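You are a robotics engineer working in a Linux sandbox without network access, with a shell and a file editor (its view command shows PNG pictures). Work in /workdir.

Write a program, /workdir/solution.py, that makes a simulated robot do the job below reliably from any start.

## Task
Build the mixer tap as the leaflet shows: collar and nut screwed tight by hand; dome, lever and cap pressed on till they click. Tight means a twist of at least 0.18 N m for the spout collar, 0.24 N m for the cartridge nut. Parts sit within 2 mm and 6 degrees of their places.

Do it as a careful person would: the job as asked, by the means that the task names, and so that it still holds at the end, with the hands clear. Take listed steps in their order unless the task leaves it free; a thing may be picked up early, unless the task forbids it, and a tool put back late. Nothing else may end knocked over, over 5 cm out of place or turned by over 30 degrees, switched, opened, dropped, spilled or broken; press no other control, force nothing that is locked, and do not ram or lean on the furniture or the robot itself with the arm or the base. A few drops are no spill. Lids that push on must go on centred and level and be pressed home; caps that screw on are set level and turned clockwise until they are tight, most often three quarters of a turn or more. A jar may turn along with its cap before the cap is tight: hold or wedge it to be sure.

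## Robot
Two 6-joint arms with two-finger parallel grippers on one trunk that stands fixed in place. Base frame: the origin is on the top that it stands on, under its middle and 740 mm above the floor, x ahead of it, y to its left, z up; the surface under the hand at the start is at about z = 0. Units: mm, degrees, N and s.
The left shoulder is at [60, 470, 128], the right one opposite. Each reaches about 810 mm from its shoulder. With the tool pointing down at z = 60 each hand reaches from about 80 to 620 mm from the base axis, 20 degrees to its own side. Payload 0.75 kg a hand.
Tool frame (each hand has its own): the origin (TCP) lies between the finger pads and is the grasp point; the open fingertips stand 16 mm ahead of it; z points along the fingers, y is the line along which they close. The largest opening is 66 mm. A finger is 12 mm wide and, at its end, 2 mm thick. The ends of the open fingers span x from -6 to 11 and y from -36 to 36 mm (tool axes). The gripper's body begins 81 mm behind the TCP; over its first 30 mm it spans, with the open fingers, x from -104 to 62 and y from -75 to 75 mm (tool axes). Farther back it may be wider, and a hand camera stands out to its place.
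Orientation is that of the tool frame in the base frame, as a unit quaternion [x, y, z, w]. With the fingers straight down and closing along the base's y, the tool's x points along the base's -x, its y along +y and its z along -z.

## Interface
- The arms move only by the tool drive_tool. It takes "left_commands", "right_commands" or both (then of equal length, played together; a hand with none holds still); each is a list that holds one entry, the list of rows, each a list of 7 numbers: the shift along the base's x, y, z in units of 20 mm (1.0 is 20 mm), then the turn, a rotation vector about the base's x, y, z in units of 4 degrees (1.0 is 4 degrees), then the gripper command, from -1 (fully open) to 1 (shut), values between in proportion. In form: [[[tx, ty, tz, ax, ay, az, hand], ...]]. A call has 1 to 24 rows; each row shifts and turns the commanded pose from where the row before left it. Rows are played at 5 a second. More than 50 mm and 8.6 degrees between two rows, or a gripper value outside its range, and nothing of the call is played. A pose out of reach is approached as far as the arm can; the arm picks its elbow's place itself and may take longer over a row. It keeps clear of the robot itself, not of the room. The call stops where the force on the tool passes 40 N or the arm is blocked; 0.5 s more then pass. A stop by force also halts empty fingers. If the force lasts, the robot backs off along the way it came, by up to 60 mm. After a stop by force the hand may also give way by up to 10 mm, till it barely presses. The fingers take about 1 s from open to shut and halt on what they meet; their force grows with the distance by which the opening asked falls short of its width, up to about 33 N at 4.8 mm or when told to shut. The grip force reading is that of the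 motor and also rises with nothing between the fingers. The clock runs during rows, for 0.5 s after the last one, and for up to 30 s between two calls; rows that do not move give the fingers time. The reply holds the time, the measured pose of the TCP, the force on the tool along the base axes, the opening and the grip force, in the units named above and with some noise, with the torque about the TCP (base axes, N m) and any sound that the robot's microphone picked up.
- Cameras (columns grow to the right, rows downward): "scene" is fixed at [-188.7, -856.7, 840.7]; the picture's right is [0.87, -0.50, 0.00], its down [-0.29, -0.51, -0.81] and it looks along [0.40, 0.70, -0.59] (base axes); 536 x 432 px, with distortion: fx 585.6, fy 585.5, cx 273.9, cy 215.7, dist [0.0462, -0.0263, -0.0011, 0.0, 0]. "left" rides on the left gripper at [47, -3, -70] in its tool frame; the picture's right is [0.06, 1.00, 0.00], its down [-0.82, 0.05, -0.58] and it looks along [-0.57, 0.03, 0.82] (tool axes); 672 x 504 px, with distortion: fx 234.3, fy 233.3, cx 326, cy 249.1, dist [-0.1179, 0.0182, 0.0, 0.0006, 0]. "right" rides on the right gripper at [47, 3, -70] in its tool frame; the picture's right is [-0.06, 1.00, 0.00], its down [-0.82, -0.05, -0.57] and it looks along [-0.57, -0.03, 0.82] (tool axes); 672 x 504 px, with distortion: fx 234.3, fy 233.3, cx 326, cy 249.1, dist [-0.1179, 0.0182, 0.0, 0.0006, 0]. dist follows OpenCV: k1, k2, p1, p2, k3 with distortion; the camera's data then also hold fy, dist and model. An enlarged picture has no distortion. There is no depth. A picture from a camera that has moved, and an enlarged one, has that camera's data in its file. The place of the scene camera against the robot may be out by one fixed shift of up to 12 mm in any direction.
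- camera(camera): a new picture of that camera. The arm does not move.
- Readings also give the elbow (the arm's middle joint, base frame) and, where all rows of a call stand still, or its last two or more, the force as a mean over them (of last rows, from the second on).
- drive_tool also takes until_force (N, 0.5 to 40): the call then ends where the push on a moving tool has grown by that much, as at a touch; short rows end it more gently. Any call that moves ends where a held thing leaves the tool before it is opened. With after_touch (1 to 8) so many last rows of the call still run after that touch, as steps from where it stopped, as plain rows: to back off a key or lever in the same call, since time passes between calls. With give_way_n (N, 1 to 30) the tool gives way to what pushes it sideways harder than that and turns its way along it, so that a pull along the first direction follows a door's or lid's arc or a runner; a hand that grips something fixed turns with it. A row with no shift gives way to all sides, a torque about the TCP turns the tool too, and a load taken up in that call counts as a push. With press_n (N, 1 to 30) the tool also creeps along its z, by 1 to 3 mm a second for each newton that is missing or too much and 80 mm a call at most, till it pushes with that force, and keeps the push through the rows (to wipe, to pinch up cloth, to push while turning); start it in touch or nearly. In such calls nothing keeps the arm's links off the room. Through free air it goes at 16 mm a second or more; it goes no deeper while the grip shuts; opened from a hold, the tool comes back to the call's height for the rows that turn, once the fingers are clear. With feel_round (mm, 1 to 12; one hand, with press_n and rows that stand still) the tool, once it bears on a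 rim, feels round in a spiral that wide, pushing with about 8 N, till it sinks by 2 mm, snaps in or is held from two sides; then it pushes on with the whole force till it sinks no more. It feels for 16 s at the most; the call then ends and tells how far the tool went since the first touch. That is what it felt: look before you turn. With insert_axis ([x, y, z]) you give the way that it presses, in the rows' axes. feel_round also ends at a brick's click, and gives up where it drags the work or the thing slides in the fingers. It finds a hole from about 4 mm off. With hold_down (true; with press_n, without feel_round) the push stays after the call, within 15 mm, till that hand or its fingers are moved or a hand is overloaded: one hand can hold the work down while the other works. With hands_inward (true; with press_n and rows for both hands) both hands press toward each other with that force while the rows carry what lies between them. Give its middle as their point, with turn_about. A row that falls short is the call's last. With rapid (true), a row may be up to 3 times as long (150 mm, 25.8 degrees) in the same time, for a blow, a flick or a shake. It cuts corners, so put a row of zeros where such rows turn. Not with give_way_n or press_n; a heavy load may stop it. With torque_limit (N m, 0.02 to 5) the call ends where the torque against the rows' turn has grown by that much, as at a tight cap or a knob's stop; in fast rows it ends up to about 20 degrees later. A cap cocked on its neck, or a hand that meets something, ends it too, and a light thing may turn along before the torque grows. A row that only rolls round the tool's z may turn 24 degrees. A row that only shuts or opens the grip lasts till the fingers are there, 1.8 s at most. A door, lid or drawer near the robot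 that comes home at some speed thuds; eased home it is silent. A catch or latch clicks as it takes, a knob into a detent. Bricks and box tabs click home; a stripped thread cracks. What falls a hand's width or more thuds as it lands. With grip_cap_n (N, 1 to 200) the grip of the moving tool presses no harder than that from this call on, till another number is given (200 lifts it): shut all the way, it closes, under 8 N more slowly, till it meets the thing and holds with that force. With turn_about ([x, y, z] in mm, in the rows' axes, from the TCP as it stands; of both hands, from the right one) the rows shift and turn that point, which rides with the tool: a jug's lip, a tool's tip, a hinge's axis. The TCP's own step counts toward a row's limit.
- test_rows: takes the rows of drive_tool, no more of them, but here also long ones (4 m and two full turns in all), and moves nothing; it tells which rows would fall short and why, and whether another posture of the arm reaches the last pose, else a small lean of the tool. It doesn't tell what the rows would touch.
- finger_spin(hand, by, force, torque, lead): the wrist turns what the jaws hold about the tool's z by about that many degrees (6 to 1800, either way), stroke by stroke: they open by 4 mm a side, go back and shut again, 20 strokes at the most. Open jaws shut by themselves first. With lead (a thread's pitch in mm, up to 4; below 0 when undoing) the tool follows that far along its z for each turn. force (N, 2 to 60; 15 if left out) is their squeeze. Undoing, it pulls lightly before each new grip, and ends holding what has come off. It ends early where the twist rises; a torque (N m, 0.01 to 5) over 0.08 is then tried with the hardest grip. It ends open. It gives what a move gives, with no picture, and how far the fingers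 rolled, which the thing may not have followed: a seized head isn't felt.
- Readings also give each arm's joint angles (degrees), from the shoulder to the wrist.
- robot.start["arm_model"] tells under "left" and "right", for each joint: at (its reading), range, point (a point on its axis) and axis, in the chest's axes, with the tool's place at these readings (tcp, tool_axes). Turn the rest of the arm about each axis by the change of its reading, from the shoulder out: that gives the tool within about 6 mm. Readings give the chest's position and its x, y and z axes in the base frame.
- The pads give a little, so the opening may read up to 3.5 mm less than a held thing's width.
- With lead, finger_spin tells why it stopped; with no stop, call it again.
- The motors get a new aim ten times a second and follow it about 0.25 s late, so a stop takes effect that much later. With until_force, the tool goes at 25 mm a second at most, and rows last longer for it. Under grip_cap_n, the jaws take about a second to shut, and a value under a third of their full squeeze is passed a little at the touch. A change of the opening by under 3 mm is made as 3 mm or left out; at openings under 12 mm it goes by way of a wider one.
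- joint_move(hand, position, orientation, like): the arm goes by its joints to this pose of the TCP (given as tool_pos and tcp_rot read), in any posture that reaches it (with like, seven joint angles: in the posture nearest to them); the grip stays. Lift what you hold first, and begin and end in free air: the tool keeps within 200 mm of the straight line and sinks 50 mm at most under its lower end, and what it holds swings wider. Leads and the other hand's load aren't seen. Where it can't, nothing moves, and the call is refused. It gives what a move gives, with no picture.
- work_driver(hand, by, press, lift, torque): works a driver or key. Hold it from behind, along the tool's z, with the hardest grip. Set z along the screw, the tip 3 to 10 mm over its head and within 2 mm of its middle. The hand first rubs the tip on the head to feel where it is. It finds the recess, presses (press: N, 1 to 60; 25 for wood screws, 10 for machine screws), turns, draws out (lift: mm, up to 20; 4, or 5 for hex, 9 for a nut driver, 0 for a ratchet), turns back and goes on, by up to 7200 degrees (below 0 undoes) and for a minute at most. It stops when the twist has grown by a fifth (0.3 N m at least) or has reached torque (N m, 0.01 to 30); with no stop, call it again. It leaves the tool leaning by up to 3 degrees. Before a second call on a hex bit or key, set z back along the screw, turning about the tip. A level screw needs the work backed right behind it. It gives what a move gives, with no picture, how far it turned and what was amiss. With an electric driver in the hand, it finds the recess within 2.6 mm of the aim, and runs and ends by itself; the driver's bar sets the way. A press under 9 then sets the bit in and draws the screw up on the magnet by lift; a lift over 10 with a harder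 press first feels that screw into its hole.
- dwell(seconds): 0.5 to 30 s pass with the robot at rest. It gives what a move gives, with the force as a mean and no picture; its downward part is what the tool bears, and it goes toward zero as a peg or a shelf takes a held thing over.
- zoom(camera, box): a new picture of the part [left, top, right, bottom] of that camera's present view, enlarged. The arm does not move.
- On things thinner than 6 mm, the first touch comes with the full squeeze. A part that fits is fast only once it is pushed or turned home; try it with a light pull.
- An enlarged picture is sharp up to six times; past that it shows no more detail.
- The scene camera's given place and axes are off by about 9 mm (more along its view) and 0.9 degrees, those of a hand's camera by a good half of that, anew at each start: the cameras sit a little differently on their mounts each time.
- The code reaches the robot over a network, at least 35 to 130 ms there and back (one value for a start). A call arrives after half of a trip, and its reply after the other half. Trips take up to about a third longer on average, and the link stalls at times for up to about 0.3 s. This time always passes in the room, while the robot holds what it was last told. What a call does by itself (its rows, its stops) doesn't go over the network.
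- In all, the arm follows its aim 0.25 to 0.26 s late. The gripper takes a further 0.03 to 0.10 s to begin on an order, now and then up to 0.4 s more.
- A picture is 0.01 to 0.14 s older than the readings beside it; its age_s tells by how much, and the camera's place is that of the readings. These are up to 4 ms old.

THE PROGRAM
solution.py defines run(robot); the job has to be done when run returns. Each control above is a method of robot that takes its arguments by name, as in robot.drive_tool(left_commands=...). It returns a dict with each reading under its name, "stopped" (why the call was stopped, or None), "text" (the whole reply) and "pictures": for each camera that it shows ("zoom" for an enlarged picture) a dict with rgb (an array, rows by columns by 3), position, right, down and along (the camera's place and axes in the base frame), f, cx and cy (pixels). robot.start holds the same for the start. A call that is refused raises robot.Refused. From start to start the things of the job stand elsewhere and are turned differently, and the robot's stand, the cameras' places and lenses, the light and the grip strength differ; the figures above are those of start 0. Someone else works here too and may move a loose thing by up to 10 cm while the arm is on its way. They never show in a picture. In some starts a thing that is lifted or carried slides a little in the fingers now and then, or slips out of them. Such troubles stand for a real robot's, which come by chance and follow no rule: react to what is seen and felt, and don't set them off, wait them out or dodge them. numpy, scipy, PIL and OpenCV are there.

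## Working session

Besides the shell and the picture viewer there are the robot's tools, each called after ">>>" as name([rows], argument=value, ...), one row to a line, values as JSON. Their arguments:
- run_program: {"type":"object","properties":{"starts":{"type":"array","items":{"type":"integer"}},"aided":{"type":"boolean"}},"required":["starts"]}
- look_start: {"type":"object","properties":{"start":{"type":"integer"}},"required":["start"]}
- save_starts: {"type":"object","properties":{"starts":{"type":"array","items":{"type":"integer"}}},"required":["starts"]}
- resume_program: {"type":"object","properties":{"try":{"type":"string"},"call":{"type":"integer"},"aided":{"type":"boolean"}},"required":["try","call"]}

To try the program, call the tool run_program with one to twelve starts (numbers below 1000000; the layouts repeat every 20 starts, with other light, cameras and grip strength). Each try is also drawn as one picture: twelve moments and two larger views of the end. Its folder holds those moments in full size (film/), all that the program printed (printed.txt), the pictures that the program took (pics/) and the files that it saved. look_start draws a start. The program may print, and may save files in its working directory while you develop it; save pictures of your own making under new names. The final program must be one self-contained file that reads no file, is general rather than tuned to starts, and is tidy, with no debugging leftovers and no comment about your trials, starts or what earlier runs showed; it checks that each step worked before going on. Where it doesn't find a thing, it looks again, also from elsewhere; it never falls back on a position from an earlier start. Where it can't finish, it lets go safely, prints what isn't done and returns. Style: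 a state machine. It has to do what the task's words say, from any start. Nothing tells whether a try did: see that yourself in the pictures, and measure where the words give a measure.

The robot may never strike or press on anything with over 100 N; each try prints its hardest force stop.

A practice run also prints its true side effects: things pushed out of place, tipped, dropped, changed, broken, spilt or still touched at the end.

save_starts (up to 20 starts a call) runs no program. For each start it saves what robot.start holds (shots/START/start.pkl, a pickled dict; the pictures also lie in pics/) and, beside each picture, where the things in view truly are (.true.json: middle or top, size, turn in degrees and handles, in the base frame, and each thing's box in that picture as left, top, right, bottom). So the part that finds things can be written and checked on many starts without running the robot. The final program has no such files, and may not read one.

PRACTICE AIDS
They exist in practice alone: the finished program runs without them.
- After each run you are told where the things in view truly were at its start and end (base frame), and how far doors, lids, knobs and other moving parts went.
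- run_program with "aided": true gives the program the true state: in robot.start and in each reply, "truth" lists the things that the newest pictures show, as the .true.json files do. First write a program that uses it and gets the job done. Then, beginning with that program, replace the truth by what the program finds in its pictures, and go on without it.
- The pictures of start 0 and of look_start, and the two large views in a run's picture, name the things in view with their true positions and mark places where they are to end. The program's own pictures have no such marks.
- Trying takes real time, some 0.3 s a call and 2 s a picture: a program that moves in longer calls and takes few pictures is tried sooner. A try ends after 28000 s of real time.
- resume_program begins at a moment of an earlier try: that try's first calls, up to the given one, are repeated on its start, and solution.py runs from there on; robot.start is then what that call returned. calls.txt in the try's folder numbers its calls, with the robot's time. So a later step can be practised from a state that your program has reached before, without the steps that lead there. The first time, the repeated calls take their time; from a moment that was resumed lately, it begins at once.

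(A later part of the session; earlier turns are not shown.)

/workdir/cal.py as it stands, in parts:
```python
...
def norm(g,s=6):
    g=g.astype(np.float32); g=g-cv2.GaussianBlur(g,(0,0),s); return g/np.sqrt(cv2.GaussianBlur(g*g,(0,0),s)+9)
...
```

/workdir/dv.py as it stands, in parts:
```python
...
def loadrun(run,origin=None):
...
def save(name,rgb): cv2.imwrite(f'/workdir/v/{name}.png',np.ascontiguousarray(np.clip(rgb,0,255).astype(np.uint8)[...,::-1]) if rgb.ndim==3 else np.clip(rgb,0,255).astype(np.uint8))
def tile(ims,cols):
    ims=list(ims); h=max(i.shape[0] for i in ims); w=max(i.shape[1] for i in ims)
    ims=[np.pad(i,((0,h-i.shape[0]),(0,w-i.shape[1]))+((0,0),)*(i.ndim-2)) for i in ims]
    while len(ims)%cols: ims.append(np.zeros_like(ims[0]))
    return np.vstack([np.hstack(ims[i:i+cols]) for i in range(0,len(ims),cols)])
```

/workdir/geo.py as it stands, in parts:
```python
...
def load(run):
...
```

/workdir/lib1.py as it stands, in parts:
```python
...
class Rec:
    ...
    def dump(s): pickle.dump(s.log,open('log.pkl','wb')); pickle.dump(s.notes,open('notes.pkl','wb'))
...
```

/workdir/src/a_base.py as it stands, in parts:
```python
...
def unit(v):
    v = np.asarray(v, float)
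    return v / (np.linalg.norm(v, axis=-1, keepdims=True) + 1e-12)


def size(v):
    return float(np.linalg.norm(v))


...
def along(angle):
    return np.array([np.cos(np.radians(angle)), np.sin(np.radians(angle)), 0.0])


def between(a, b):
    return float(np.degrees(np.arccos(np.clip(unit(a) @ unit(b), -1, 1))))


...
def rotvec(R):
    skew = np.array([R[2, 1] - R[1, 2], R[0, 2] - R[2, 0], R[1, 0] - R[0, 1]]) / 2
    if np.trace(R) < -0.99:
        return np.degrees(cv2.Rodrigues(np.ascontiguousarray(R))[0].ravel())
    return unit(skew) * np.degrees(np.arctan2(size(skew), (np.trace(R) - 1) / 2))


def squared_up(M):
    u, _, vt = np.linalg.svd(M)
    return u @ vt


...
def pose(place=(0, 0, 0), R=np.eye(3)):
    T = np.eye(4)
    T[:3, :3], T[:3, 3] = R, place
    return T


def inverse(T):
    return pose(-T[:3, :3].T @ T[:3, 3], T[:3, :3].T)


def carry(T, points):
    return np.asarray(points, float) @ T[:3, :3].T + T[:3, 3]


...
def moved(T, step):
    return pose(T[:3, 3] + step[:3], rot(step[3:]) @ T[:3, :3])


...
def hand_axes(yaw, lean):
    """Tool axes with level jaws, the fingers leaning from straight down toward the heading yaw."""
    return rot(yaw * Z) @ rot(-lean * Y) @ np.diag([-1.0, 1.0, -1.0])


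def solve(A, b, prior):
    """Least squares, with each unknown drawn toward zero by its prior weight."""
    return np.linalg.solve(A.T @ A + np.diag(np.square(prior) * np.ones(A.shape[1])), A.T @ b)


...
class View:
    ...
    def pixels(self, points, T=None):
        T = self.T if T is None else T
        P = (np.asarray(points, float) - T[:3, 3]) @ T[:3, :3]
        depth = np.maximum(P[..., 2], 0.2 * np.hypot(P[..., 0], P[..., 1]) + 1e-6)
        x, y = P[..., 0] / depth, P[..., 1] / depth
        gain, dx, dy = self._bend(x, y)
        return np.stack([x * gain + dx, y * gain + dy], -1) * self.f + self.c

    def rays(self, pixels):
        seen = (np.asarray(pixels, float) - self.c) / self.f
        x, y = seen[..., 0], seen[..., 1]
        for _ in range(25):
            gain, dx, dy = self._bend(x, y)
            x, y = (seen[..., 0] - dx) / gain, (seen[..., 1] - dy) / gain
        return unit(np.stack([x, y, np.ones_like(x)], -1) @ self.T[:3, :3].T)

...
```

View /workdir/v/a.png

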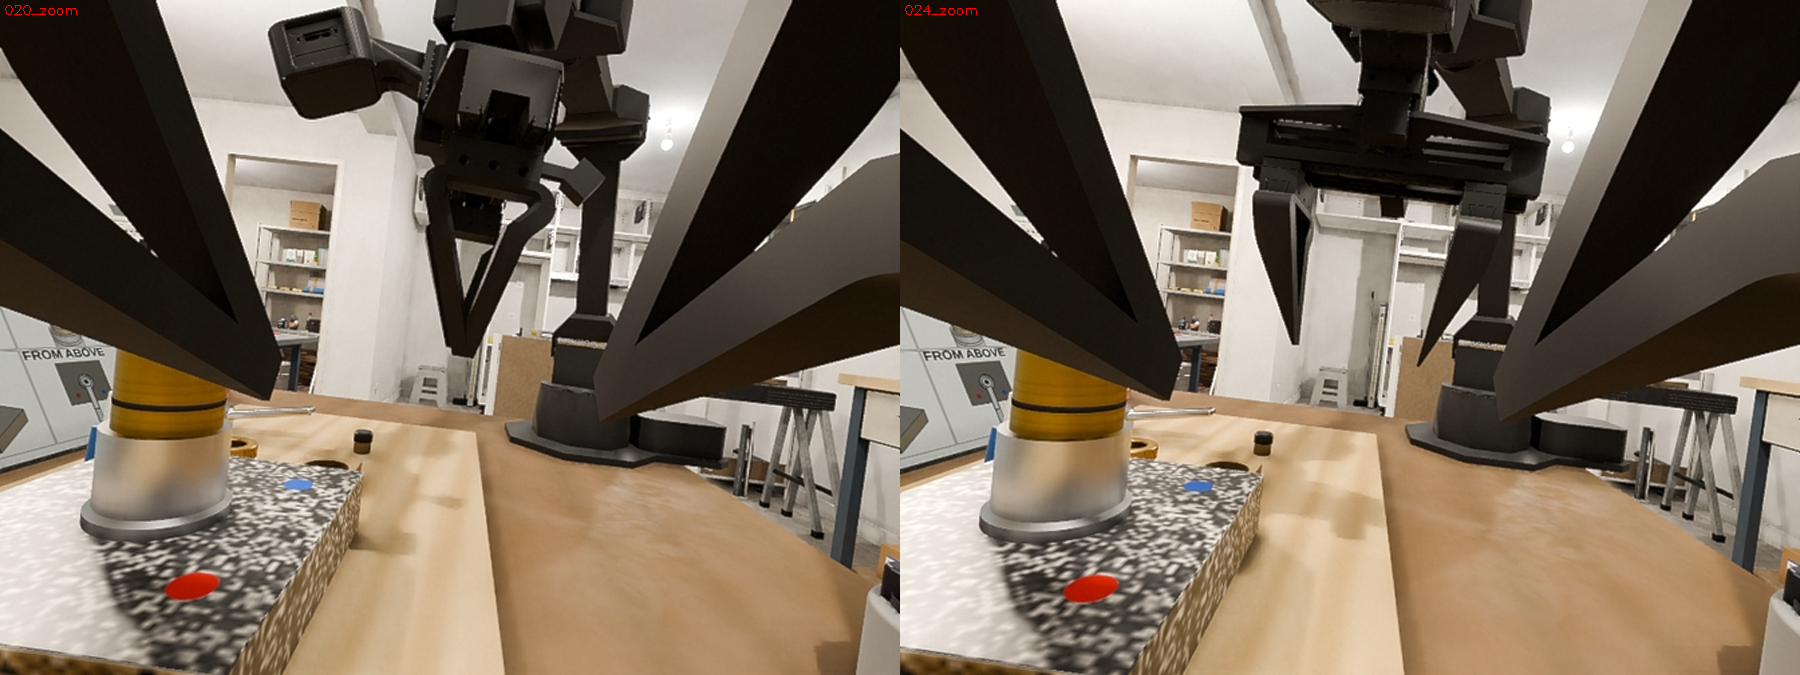

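```bash
cd /workdir && python - <<'EOF'
import pickle
log=pickle.load(open('runs/008_start1/log.pkl','rb'))
for i in (4,5,6):
    n,kw,r=log[i]; print(n,{k:v for k,v in r.items() if k not in('truth','text') and not k.startswith('left')}); print(r['text'][:600]); print()
print(log[5][2].get('truth'))
print(log[6][2].get('truth')[:4])
EOF
head -5 runs/008_start1/calls.txt | cut -c1-300; tail -2 runs/008_start1/calls.txt | cut -c1-300
```

```text
drive_tool {'stopped': None, 'time_s': 6.7, 'right_tool_pos': [360.3, -238.2, 262.7], 'right_tcp_rot': [-0.583, 0.765, 0.199, 0.188], 'right_contact_force': [-3.0, -1.3, -1.6], 'right_wrist_torque': [0.0, -0.07, -0.04], 'right_opening': 65.9, 'right_grasp_force': 0.0, 'right_joint angles': [23.7, -8.2, 0.0, 98.4, 28.3, 74.8, -54.9], 'right_elbow': [74.9, -464.1, 433.1], "right joints allow a turn about the tool's z of": [230.0, -120.0], 'chest position': [-0.1, -0.1, 128.0], 'chest axes': [[1.0, 0.0, 0.0], [0.0, 1.0, 0.0], [0.0, 0.0, 1.0]], 'pictures': {}}
time_s: 6.7
left_tool_pos: [298.6, 332.9, 224.3]
left_tcp_rot: [-0.002, 1.0, -0.004, 0.004]
left_contact_force: [-1.2, 0.0, 0.9]
left_wrist_torque: [0.06, 0.07, 0.0]
left_opening: 65.9
left_grasp_force: 0.2
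left_joint angles: [29.9, -16.3, 0.0, 108.0, 0.1, 87.7, 30.1]
left_elbow: [37.1, 483.1, 432.9]
right_tool_pos: [360.3, -238.2, 262.7]
right_tcp_rot: [-0.583, 0.765, 0.199, 0.188]
right_contact_force: [-3.0, -1.3, -1.6]
right_wrist_torque: [0.0, -0.07, -0.04]
right_opening: 65.9
right_grasp_force: 0.0
right_joint angles: [23.7, -8.2, 0.0, 98.4, 28.3, 74.8, -54.9]
right_elbow: [74.9, -464.1, 

dwell {'stopped': None, 'time_s': 8.8, 'right_tool_pos': [360.0, -237.9, 263.3], 'right_tcp_rot': [-0.583, 0.764, 0.201, 0.187], 'right_contact_force': [-2.2, -1.7, -1.8], 'right_mean force': [-2.55, -0.95, -1.65], 'right_wrist_torque': [-0.02, -0.12, -0.06], 'right_opening': 65.9, 'right_grasp_force': 0.0, 'right_joint angles': [23.7, -8.2, 0.0, 98.2, 28.5, 75.0, -54.9], 'right_elbow': [75.0, -463.1, 433.0], 'chest position': [-0.1, -0.1, 128.0], 'chest axes': [[1.0, 0.0, 0.0], [0.0, 1.0, 0.0], [0.0, 0.0, 1.0]], 'pictures': {}}
time_s: 8.8
left_tool_pos: [298.6, 332.9, 224.0]
left_tcp_rot: [-0.003, 1.0, -0.004, 0.004]
left_contact_force: [-0.3, 0.2, 1.2]
left_mean force: [0.03, 0.05, 1.06]
left_wrist_torque: [0.07, 0.06, 0.02]
left_opening: 65.9
left_grasp_force: 0.0
left_joint angles: [29.9, -16.3, 0.0, 108.0, 0.1, 87.7, 30.1]
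left_elbow: [37.1, 483.1, 432.9]
right_tool_pos: [360.0, -237.9, 263.3]
right_tcp_rot: [-0.583, 0.764, 0.201, 0.187]
right_contact_force: [-2.2, -1.7, -1.8]
right_mean force: [-2.55, -0.95, -1.65]
right_wrist_torque: [-0.02, -0.12, -0.06]
right_opening: 65.9
right_grasp_force: 0.0
right_joint 

camera {'stopped': None, 'taken': '', 'pictures': {'right': {'position': array([ 341.3, -312.8,  298.3]), 'right': array([-0.9505,  0.2871,  0.1191]), 'down': array([0.2206, 0.3532, 0.9091]), 'along': array([ 0.2189,  0.8904, -0.399 ]), 'f': 234.3, 'cx': 326.0, 'cy': 249.1, 'fy': 233.3, 'dist': array([-0.1179,  0.0182,  0.    ,  0.0006,  0.    ]), 'model': 'radial', 'age_s': 0.109}}}
taken

[{'name': 'slide ring', 'centre': [470.0, 255.0, 27.0], 'size': [52.0, 52.0, 5.0], 'yaw': 180.0, 'tilt': 0, 'foot_top_z': [24.0, 29.0]}, {'name': 'tap spout', 'centre': [416.0, 155.0, 52.0], 'size': [52.0, 200.0, 84.0], 'yaw': -90.0, 'tilt': 2, 'foot_top_z': [7.0, 98.0]}, {'name': 'slide ring', 'centre': [380.0, 255.0, 27.0], 'size': [52.0, 52.0, 5.0], 'yaw': 180.0, 'tilt': 0, 'foot_top_z': [24.0, 29.0]}, {'name': 'tap cartridge', 'centre': [495.0, -1.0, 54.0], 'size': [35.0, 35.0, 87.0], 'yaw': -107.0, 'tilt': 10, 'foot_top_z': [8.0, 100.0]}, {'name': 'spout collar', 'centre': [275.0, 241.0, 19.0], 'size': [52.0, 52.0, 14.0], 'yaw': 136.0, 'tilt': 0, 'foot_top_z': [12.0, 26.0]}, {'name': 'cartridge nut', 'centre': [513.0, -136.0, 23.0], 'size': [41.0, 41.0, 22.0], 'yaw': -76.0, 'tilt': 0, 'foot_top_z': [12.0, 34.0]}, {'name': 'dome cover', 'centre': [520.0, -211.0, 22.0], 'size': [52.0, 52.0, 20.0], 'yaw': 83.0, 'tilt': 0, 'foot_top_z': [12.0, 32.0]}, {'name': 'tap lever', 'centre': [447.0, -275.0, 32.0], 'size': [38.0, 122.0, 41.0], 'yaw': -90.0, 'tilt': 2, 'foot_top_z': [8.0, 55.0]}, {'name':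 'lever cap', 'centre': [330.0, -265.0, 26.0], 'size': [19.0, 19.0, 14.0], 'yaw': -90.0, 'tilt': 0, 'foot_top_z': [19.0, 34.0]}, {'name': 'tap body', 'centre': [370.0, -15.0, 87.0], 'size': [170.0, 150.0, 151.0], 'yaw': -90.0, 'tilt': 0, 'foot_top_z': [12.0, 163.0]}, {'name': 'tap parts board', 'centre': [370.0, -15.0, 31.0], 'size': [800.0, 320.0, 62.0], 'yaw': -90.0, 'tilt': 0, 'foot_top_z': [0.0, 62.0]}, {'name': 'orange t-shirt', 'centre': [672.0, -434.0, 44.0], 'corners': [[601.0, -523.0, 3.0], [820.0, -498.0, 7.0], [773.0, -349.0, 2.0], [597.0, -370.0, 61.0]], 'top_z': 144.0, 'own_corners': [[680.0, -527.0, 3.0], [654.0, -423.0, 2.0], [801.0, -514.0, 12.0], [613.0, -502.0, 1.0]], 'lies_open': 0.12, 'neck': [704.0, -323.0, 5.0]}]
[{'name': 'slide ring', 'centre': [470.0, 255.0, 27.0], 'size': [52.0, 52.0, 5.0], 'yaw': 180.0, 'tilt': 0, 'foot_top_z': [24.0, 29.0]}, {'name': 'tap spout', 'centre': [416.0, 155.0, 52.0], 'size': [52.0, 200.0, 84.0], 'yaw': -90.0, 'tilt': 2, 'foot_top_z': [7.0, 98.0]}, {'name': 'slide ring', 'centre': [380.0, 255.0, 27.0], 'size': [52.0, 52.0, 5.0], 'yaw': 180.0, 'tilt': 0, 'foot_top_z': [24.0, 29.0]}, {'name': 'tap cartridge', 'centre': [495.0, -1.0, 54.0], 'size': [35.0, 35.0, 87.0], 'yaw': -107.0, 'tilt': 10, 'foot_top_z': [8.0, 100.0]}]
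1 1.8 s drive_tool
2 3.0 s drive_tool
3 5.3 s drive_tool
4 6.7 s drive_tool
5 8.8 s dwell
249 324.5 s camera
250 326.1 s drive_tool
```

```bash
cd /workdir && cat > src/c_chain.py <<'EOF'


# ---------------------------------------------------------------- kinematics

JOINTS = [0, 1, 3, 4, 5, 6]
REACH = 586.0


def camera_pose(picture):
    return pose(picture["position"], squared_up(np.c_[picture["right"], picture["down"], picture["along"]]))


class Chain:
    """An arm's kinematics, as its motors read them."""

    def __init__(self, start, hand):
        model, chest = start["arm_model"][hand], np.array(start["chest position"])
        self.zero = np.array(model["at"])[JOINTS]
        self.limits = np.array(model["range"])[JOINTS]
        self.points = np.array(model["point"])[JOINTS] + chest
        self.axes = unit(np.array(model["axis"])[JOINTS])
        self.home = pose(model["tcp"] + chest, squared_up(np.transpose(model["tool_axes"])))

    def frames(self, q):
        """The tool's pose, and a point on each joint's axis with that axis."""
        R, t = np.eye(3), np.zeros(3)
        points, axes = np.empty((6, 3)), np.empty((6, 3))
        for k, vector in enumerate(self.axes * (q - self.zero)[:, None]):
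            points[k], axes[k] = R @ self.points[k] + t, R @ self.axes[k]
            R = R @ rot(vector)
            t = points[k] - R @ self.points[k]
        return pose(t, R) @ self.home, points, axes

    def tool(self, q):
        return self.frames(q)[0]

    def slopes(self, q, point=np.zeros(3)):
        """The tool's pose, and how a degree of each joint shifts a point of the tool and turns it."""
        T, points, axes = self.frames(q)
        return T, np.vstack([np.radians(np.cross(axes, carry(T, point) - points)).T, axes.T])

    def joints(self, goal, near):
        """The joint angles for a pose, found from nearby ones; None if there are none."""
        q = np.array(near, float)
        for _ in range(30):
            T, slopes = self.slopes(q)
            miss = gap(goal, T)
            if size(miss) < 1e-3:
                return q
            step = solve(slopes, miss, 0.01)
            q += step * min(1.0, 25 / np.abs(step).max())
        return None

    def stretch(self, T):
        """How far the wrist is from the shoulder."""
        return size(T[:3, 3] - size(self.home[:3, 3] - self.points[4]) * T[:3, 2] - self.points[1])

    def weight(self, q):
        """The torque that the arm's own weight puts on each joint."""
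        T, points, axes = self.frames(q)
        middles = (points[1] + points[2]) / 2, (points[2] + points[4]) / 2, T[:3, 3] - 120 * T[:3, 2]
        return sum((np.cross(middle - points, -newtons * Z) * axes).sum(1) * (np.arange(6) < carried) / 1000
                   for middle, newtons, carried in zip(middles, (5.0, 5.0, 5.0), (2, 3, 6)))
EOF
cat > t5.py <<'EOF'
from dv import *
def fit(ch,M0,obs):
    def model(x,q): return moved(np.eye(4),x[6:12])@ch.tool(q+x[:6])
    def mount(x): return pose(M0[:3,3]+x[12:15],rot(x[15:])@M0[:3,:3])
    pr=1/np.array([2,2,2,3,3,3,5,5,5,.5,.5,.5,8,8,8,.8,.8,.8])
    def res(x):
        out=[x*pr]
        for q,T in obs:
            D=model(x,q)@mount(x)@inverse(T); c=np.array([370,-40,50.])
            out+=[(carry(D,c)-c)/0.2,rotvec(D[:3,:3])/0.05]
        return np.concatenate(out)
    r=least_squares(res,np.zeros(18)); return r.x,mount(r.x),lambda q:model(r.x,q),r.fun[18:].reshape(-1,6).std(0)
rng=np.random.default_rng(0); mounts={}
for run in ('008_start1','008_start5'):
    st,O=pickle.load(open(f'cal_{run}.pkl','rb'))
    for h in('left','right'):
        ch=Chain(st,h); o=[x for x in O if x['h']==h and x['n']>40]
        M0=inverse(ch.tool(np.array(st[h+'_joint angles'])[JOINTS]))@camera_pose(st['pictures'][h])
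        obs=[(ch.joints(x['T0']@inverse(M0),np.array(x['read'][h+'_joint angles'])[JOINTS]),x['T']) for x in o]
        x,M,f,rms=fit(ch,M0,obs); print(run,h,x,rms); mounts[run,h]=M
        sg=1 if h=='left' else -1
        test=[ch.joints(pose(p,hand_axes(y,l)),obs[0][0]) for p,y,l in (((370,-15,180),-sg*55,30),((470,sg*250,25),-sg*30,30),((250,sg*150,25),-sg*60,20),((520,sg*50,25),-sg*40,40))]
        for n in (5,7,10):
            E=[];C=[]
            for _ in range(6):
                x2,M2,f2,_=fit(ch,M0,[obs[i] for i in rng.choice(len(obs),n,replace=False)])
                E.append([gap(f2(q),f(q)) for q in test]); C.append([gap(f2(q)@M2,f(q)@M) for q in test])
            print('  ',n,'tcp',np.sqrt((np.array(E)[...,:3]**2).sum(-1).mean(0)),np.sqrt((np.array(E)[...,3:]**2).sum(-1).mean()).round(2),'cam',np.sqrt((np.array(C)[...,:3]**2).sum(-1).mean(0)),np.sqrt((np.array(C)[...,3:]**2).sum(-1).mean(0)))
pickle.dump(mounts,open('mounts.pkl','wb'))
EOF
time python t5.py
```

```text
008_start1 left [ 0.58 -0.1   0.29 -1.83 -1.23 -1.47 -2.18 -1.07  1.17  0.2   0.04  0.13 -5.3  -2.46 10.89  0.32  0.33  0.13] [0.69 0.83 0.67 0.79 0.71 0.46]
   5 tcp [0.54 0.64 0.63 0.59] 0.06 cam [0.27 0.55 0.35 0.45] [0.05 0.06 0.05 0.05]
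   7 tcp [0.49 0.53 0.47 0.58] 0.05 cam [0.25 0.32 0.26 0.4 ] [0.03 0.04 0.03 0.04]
   10 tcp [0.26 0.37 0.25 0.35] 0.04 cam [0.16 0.34 0.22 0.28] [0.02 0.05 0.03 0.04]
008_start1 right [-0.89 -0.03 -0.13  3.5  -0.88  0.2  -1.26 -2.03  0.59  0.11  0.   -0.18  6.99  1.32 -6.87  0.18  0.07  0.01] [0.86 0.74 0.72 0.66 0.83 0.45]
   5 tcp [0.51 0.55 0.53 0.53] 0.07 cam [0.24 0.39 0.25 0.38] [0.05 0.07 0.06 0.06]
   7 tcp [0.62 0.47 0.52 0.55] 0.04 cam [0.44 0.29 0.35 0.38] [0.05 0.06 0.07 0.05]
   10 tcp [0.31 0.34 0.34 0.33] 0.03 cam [0.13 0.22 0.22 0.17] [0.02 0.03 0.03 0.03]
008_start5 left [ 0.38 -0.25  0.14 -0.47 -2.32  2.77 -5.38 -1.18  1.42  0.06  0.22  0.41 -5.53 -8.97 -2.49  0.1   0.28 -0.12] [0.78 0.98 0.79 1.   0.86 0.48]
   5 tcp [0.77 0.84 0.75 0.8 ] 0.09 cam [0.36 0.71 0.36 0.63] [0.05 0.1  0.04 0.08]
   7 tcp [0.52 0.54 0.53 0.54] 0.05 cam [0.18 0.36 0.23 0.33] [0.03 0.05 0.03 0.04]
   10 tcp [0.3  0.38 0.27 0.32] 0.04 cam [0.21 0.33 0.24 0.26] [0.03 0.07 0.03 0.04]
008_start5 right [ -0.56   0.2   -0.22   2.03   0.2   -3.47   0.82  -2.23   0.41   0.16  -0.22   0.01   7.45  -4.4  -10.39   0.06   0.24  -0.21] [0.72 0.74 0.8  0.89 0.82 0.56]
   5 tcp [0.97 1.08 1.08 1.02] 0.13 cam [0.51 0.88 0.63 0.68] [0.11 0.14 0.11 0.14]
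   7 tcp [0.56 0.67 0.53 0.69] 0.08 cam [0.24 0.36 0.27 0.4 ] [0.04 0.06 0.05 0.05]
   10 tcp [0.32 0.34 0.32 0.33] 0.05 cam [0.23 0.12 0.2  0.24] [0.03 0.04 0.03 0.03]
real	0m38.907s
user	0m38.527s
sys	0m0.300s
```

```bash
cd /workdir && cat > t6.py <<'EOF'
from dv import *
mounts=pickle.load(open('mounts.pkl','rb'))
# corner pixels read from the median montage (flipped, crop 40:,90:, x2)
pts={('008_start1','right'):((0,0),dict(A=[(370,468),(656,459)],B=[(364,507),(666,493)],V=[(336,436),(692,423)],U=[(217,104),(792,94)],K=[(188,383),(853,356)])),
('008_start1','left'):((1000,0),dict(A=[(1319,455),(1674,481)],B=[(1306,500),(1680,528)],V=[(1266,412),(1724,439)])),
('008_start5','right'):((0,560),dict(A=[(350,1035),(629,1024)],B=[(346,1073),(638,1058)],V=[(315,1005),(662,989)],U=[(191,692),(749,675)],K=[(150,962),(800,935)])),
('008_start5','left'):((1000,560),dict(A=[(1314,1048),(1626,1069)],B=[(1302,1090),(1630,1113)],V=[(1266,1018),(1660,1042)],U=[(1118,653),(1799,657)],K=[(1030,973),(1830,1020)]))}
Vs={}
for run in ('008_start1','008_start5'):
    log,V,o=loadrun(run)
    for h in ('right','left'):
        v=[v for v in V if v.cam==h][1]; v.T=mounts[run,h]; Vs[run,h]=v
def px(k,p):
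    o=pts[k][0]; u=(p[0]-o[0]+.5)/2-.5+90; w=(p[1]-o[1]+.5)/2-.5+40
    return np.array([671-u,503-w])
for c in 'ABVUK':
    def res(x):
        out=[]
        for k in pts:
            if c in pts[k][1]:
                for s,p in zip((1,-1),pts[k][1][c]): out.append(Vs[k].pixels(x*[1,s,1])-px(k,p))
        return np.ravel(out)
    r=least_squares(res,[0,33.,0]); print(c,r.x,r.fun.round(1))
    for k in pts:
        if c in pts[k][1]:
            v=Vs[k]; out=[]
            for s,p in zip((1,-1),pts[k][1][c]):
                d=v.rays(px(k,p)); out.append(v.eye+d*(s*r.x[1]-v.eye[1])/d[1])
            print('     ',k,*out)
EOF
python t6.py
```

```text
A [-0.79 33.31 16.81] [ 0.7 -2.2  1.7  0.4  1.7 -0.5  1.   3.  -0.  -1.5  0.9 -0.4 -0.3 -0.4 -1.4  0.8]
      ('008_start1', 'right') [-2.3  33.31 17.38] [  0.57 -33.31  14.93]
      ('008_start1', 'left') [-1.74 33.31 17.98] [  0.78 -33.31  16.22]
      ('008_start5', 'right') [-1.39 33.31 16.46] [ -0.1  -33.31  15.32]
      ('008_start5', 'left') [-0.79 33.31 16.43] [ -1.61 -33.31  19.31]
B [ 8.22 33.7  17.95] [ 0.  -1.4  2.1 -0.6  2.2 -0.7  0.6  2.5  0.6 -0.7  1.4 -1.1 -0.3  0.1 -1.3  1. ]
      ('008_start1', 'right') [ 7.6  33.7  17.76] [  9.25 -33.7   15.4 ]
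      ('008_start1', 'left') [ 7.24 33.7  19.37] [  9.31 -33.7   17.67]
      ('008_start5', 'right') [ 7.54 33.7  18.61] [  8.86 -33.7   15.58]
      ('008_start5', 'left') [ 8.37 33.7  17.75] [  7.82 -33.7   20.26]
V [ 1.5  35.82 -0.09] [ 0.8 -2.4  2.4 -0.5  2.4  0.2  1.2  2.2  0.5 -1.7  2.3 -1.8 -0.5  0.9 -2.1  1.7]
      ('008_start1', 'right') [ 0.07 35.82  0.32] [  2.71 -35.82  -2.14]
      ('008_start1', 'left') [ 0.7  35.82  1.09] [  2.59 -35.82  -0.52]
      ('008_start5', 'right') [ 0.56 35.82  0.03] [  2.51 -35.82  -2.89]
      ('008_start5', 'left') [ 1.93 35.82 -0.13] [  0.85 -35.82   2.4 ]
U [-17.65  40.63 -54.82] [ 1.4 -2.4  3.1 -2.1  0.6 -1.6  2.5 -1.3  0.   2.6 -2.5  3.1]
      ('008_start1', 'right') [-18.97  40.63 -55.01] [-16.49 -40.63 -55.8 ]
      ('008_start5', 'right') [-18.35  40.63 -55.  ] [-16.47 -40.63 -55.65]
      ('008_start5', 'left') [-17.22  40.63 -54.36] [-18.28 -40.63 -53.93]
K [ 20.17  38.48 -38.91] [ 2.3 -2.5  3.3 -2.2 -4.1 -2.   3.9 -1.6  2.9  1.9 -4.   4. ]
      ('008_start1', 'right') [ 19.14  38.48 -38.58] [ 20.53 -38.48 -40.04]
      ('008_start5', 'right') [ 20.65  38.48 -40.32] [ 20.87 -38.48 -40.32]
      ('008_start5', 'left') [ 20.1   38.48 -38.2 ] [ 20.2  -38.48 -37.61]
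```

```bash
cd /workdir
cat > src/d_room.py <<'EOF'


# ---------------------------------------------------------------- keeping clear of things

OPEN = 66.0
BOARD_TOP = 12.0
BOARD_HALF = np.array([160.0, 400.0])
COLUMN_TOP = 163.0


class Solid:
    """A box or a cylinder along its own z."""

    def __init__(self, T, half, is_round):
        self.T, self.half, self.is_round = T, np.array(half, float), is_round

    def placed(self, T):
        return Solid(T @ self.T, self.half, self.is_round)

    def distance(self, points):
        p = np.abs((points - self.T[:3, 3]) @ self.T[:3, :3])
        if self.is_round:
            p = np.stack([np.hypot(p[..., 0], p[..., 1]), p[..., 2]], -1)
        p = p - self.half
        return np.linalg.norm(np.maximum(p, 0), axis=-1) + np.minimum(p.max(-1), 0)

    def skin(self, step=12.0):
        """Points spread over the surface."""
        spans = [np.linspace(-h, h, int(2 * h / step) + 2) for h in self.half]
        if self.is_round:
            angles = np.linspace(0, 360, int(6.3 * self.half[0] / step) + 6, endpoint=False)
            points = [self.half[0] * along(a) + z * Z for a in angles for z in spans[1]]
        else:
            points = np.stack(np.meshgrid(*spans), -1).reshape(-1, 3)
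            points = points[(np.abs(points) == self.half).any(1)]
        return carry(self.T, points)


def box(low, high):
    return Solid(pose(np.add(low, high) / 2), np.subtract(high, low) / 2, False)


def drum(radius, bottom, top):
    return Solid(pose((bottom + top) / 2 * Z), [radius, (top - bottom) / 2], True)


def upright_to(axis):
    """The least turn that takes z to this axis."""
    return rot(unit(np.cross(Z, axis) + 1e-9 * X) * between(Z, axis))


def rod(radius, a, b):
    run = np.subtract(b, a)
    return Solid(pose(np.add(a, b) / 2, upright_to(run)), [radius, size(run) / 2], True)


def clearance(points, solids):
    return min((solid.distance(points).min() for solid in solids), default=np.inf)


def finger_section(z, opening):
    """A finger's span in x and y of the tool, at a depth z."""
    back = np.minimum(17.0 - z, 62.0)
    return (-1.5 - 0.39 * back, 8.5 + 0.35 * back,
            opening / 2 + 0.08 * back, opening / 2 + 3.0 + 0.40 * back)


HAND_BODY = [box([-30, -75, -125], [30, 75, -81]), box([35, -12, -95], [62, 12, -62]),
             box([-104, -28, -150], [-30, 28, -90]), box([-30, -35, -230], [30, 35, -125])]
BODY_POINTS = np.concatenate([solid.skin(22.0) for solid in HAND_BODY])


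def hand_points(opening):
    points = []
    for z in (17, 9, 0, -10, -20, -32, -45, -62):
        x0, x1, y0, y1 = finger_section(z, opening)
        points += [[x, side * y, z] for x in (x0, (x0 + x1) / 2, x1) for y in (y0, y1) for side in (-1, 1)]
    return np.vstack([points, BODY_POINTS])


def clear_of_fingers(view, tool, opening, margin):
    """The mask of the pixels that the camera's own hand does not cover."""
    height, width = view.grey.shape
    pixels = np.stack(np.meshgrid(np.arange(1.5, width, 4), np.arange(1.5, height, 4)), -1)
    rays, eye = view.rays(pixels) @ tool[:3, :3], carry(inverse(tool), view.eye)
    covered = rays[..., 2] < 0.16
    for z in np.arange(17.0 + margin, eye[2] + 4, -1.5):
        x, y = np.moveaxis(eye[:2] + rays[..., :2] * (z - eye[2]) / np.maximum(rays[..., 2:], 0.16), -1, 0)
        x0, x1, y0, y1 = finger_section(min(z, 17.0), opening)
        covered |= (x > x0 - margin) & (x < x1 + margin) & (np.abs(y) > y0 - margin) & (np.abs(y) < y1 + margin)
    free = cv2.resize((~covered).astype(np.uint8), (width, height), interpolation=cv2.INTER_NEAREST)
    return cv2.erode(free, np.ones((5, 5)), borderValue=0)
EOF
cat > t7.py <<'EOF'
from dv import *
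mounts=pickle.load(open('mounts.pkl','rb')); ims=[]
for run in ('008_start1','008_start5'):
    log,V,o=loadrun(run)
    for h in ('right','left'):
        for v in [v for v in V if v.cam==h][33:36]:
            v.T=mounts[run,h]; t=time.time(); f=clear_of_fingers(v,np.eye(4),v.reading[h+'_opening'],1.0); t=time.time()-t
            im=v.rgb.copy(); im[cv2.morphologyEx(f,cv2.MORPH_GRADIENT,np.ones((2,2)))>0]=(0,255,0); ims.append(cv2.resize(im[::-1,::-1],None,fx=.75,fy=.75,interpolation=cv2.INTER_AREA))
print(t,len(hand_points(66)))
save('a',tile(ims,3))
EOF
python t7.py
```

```text
0.0550839900970459 390
```

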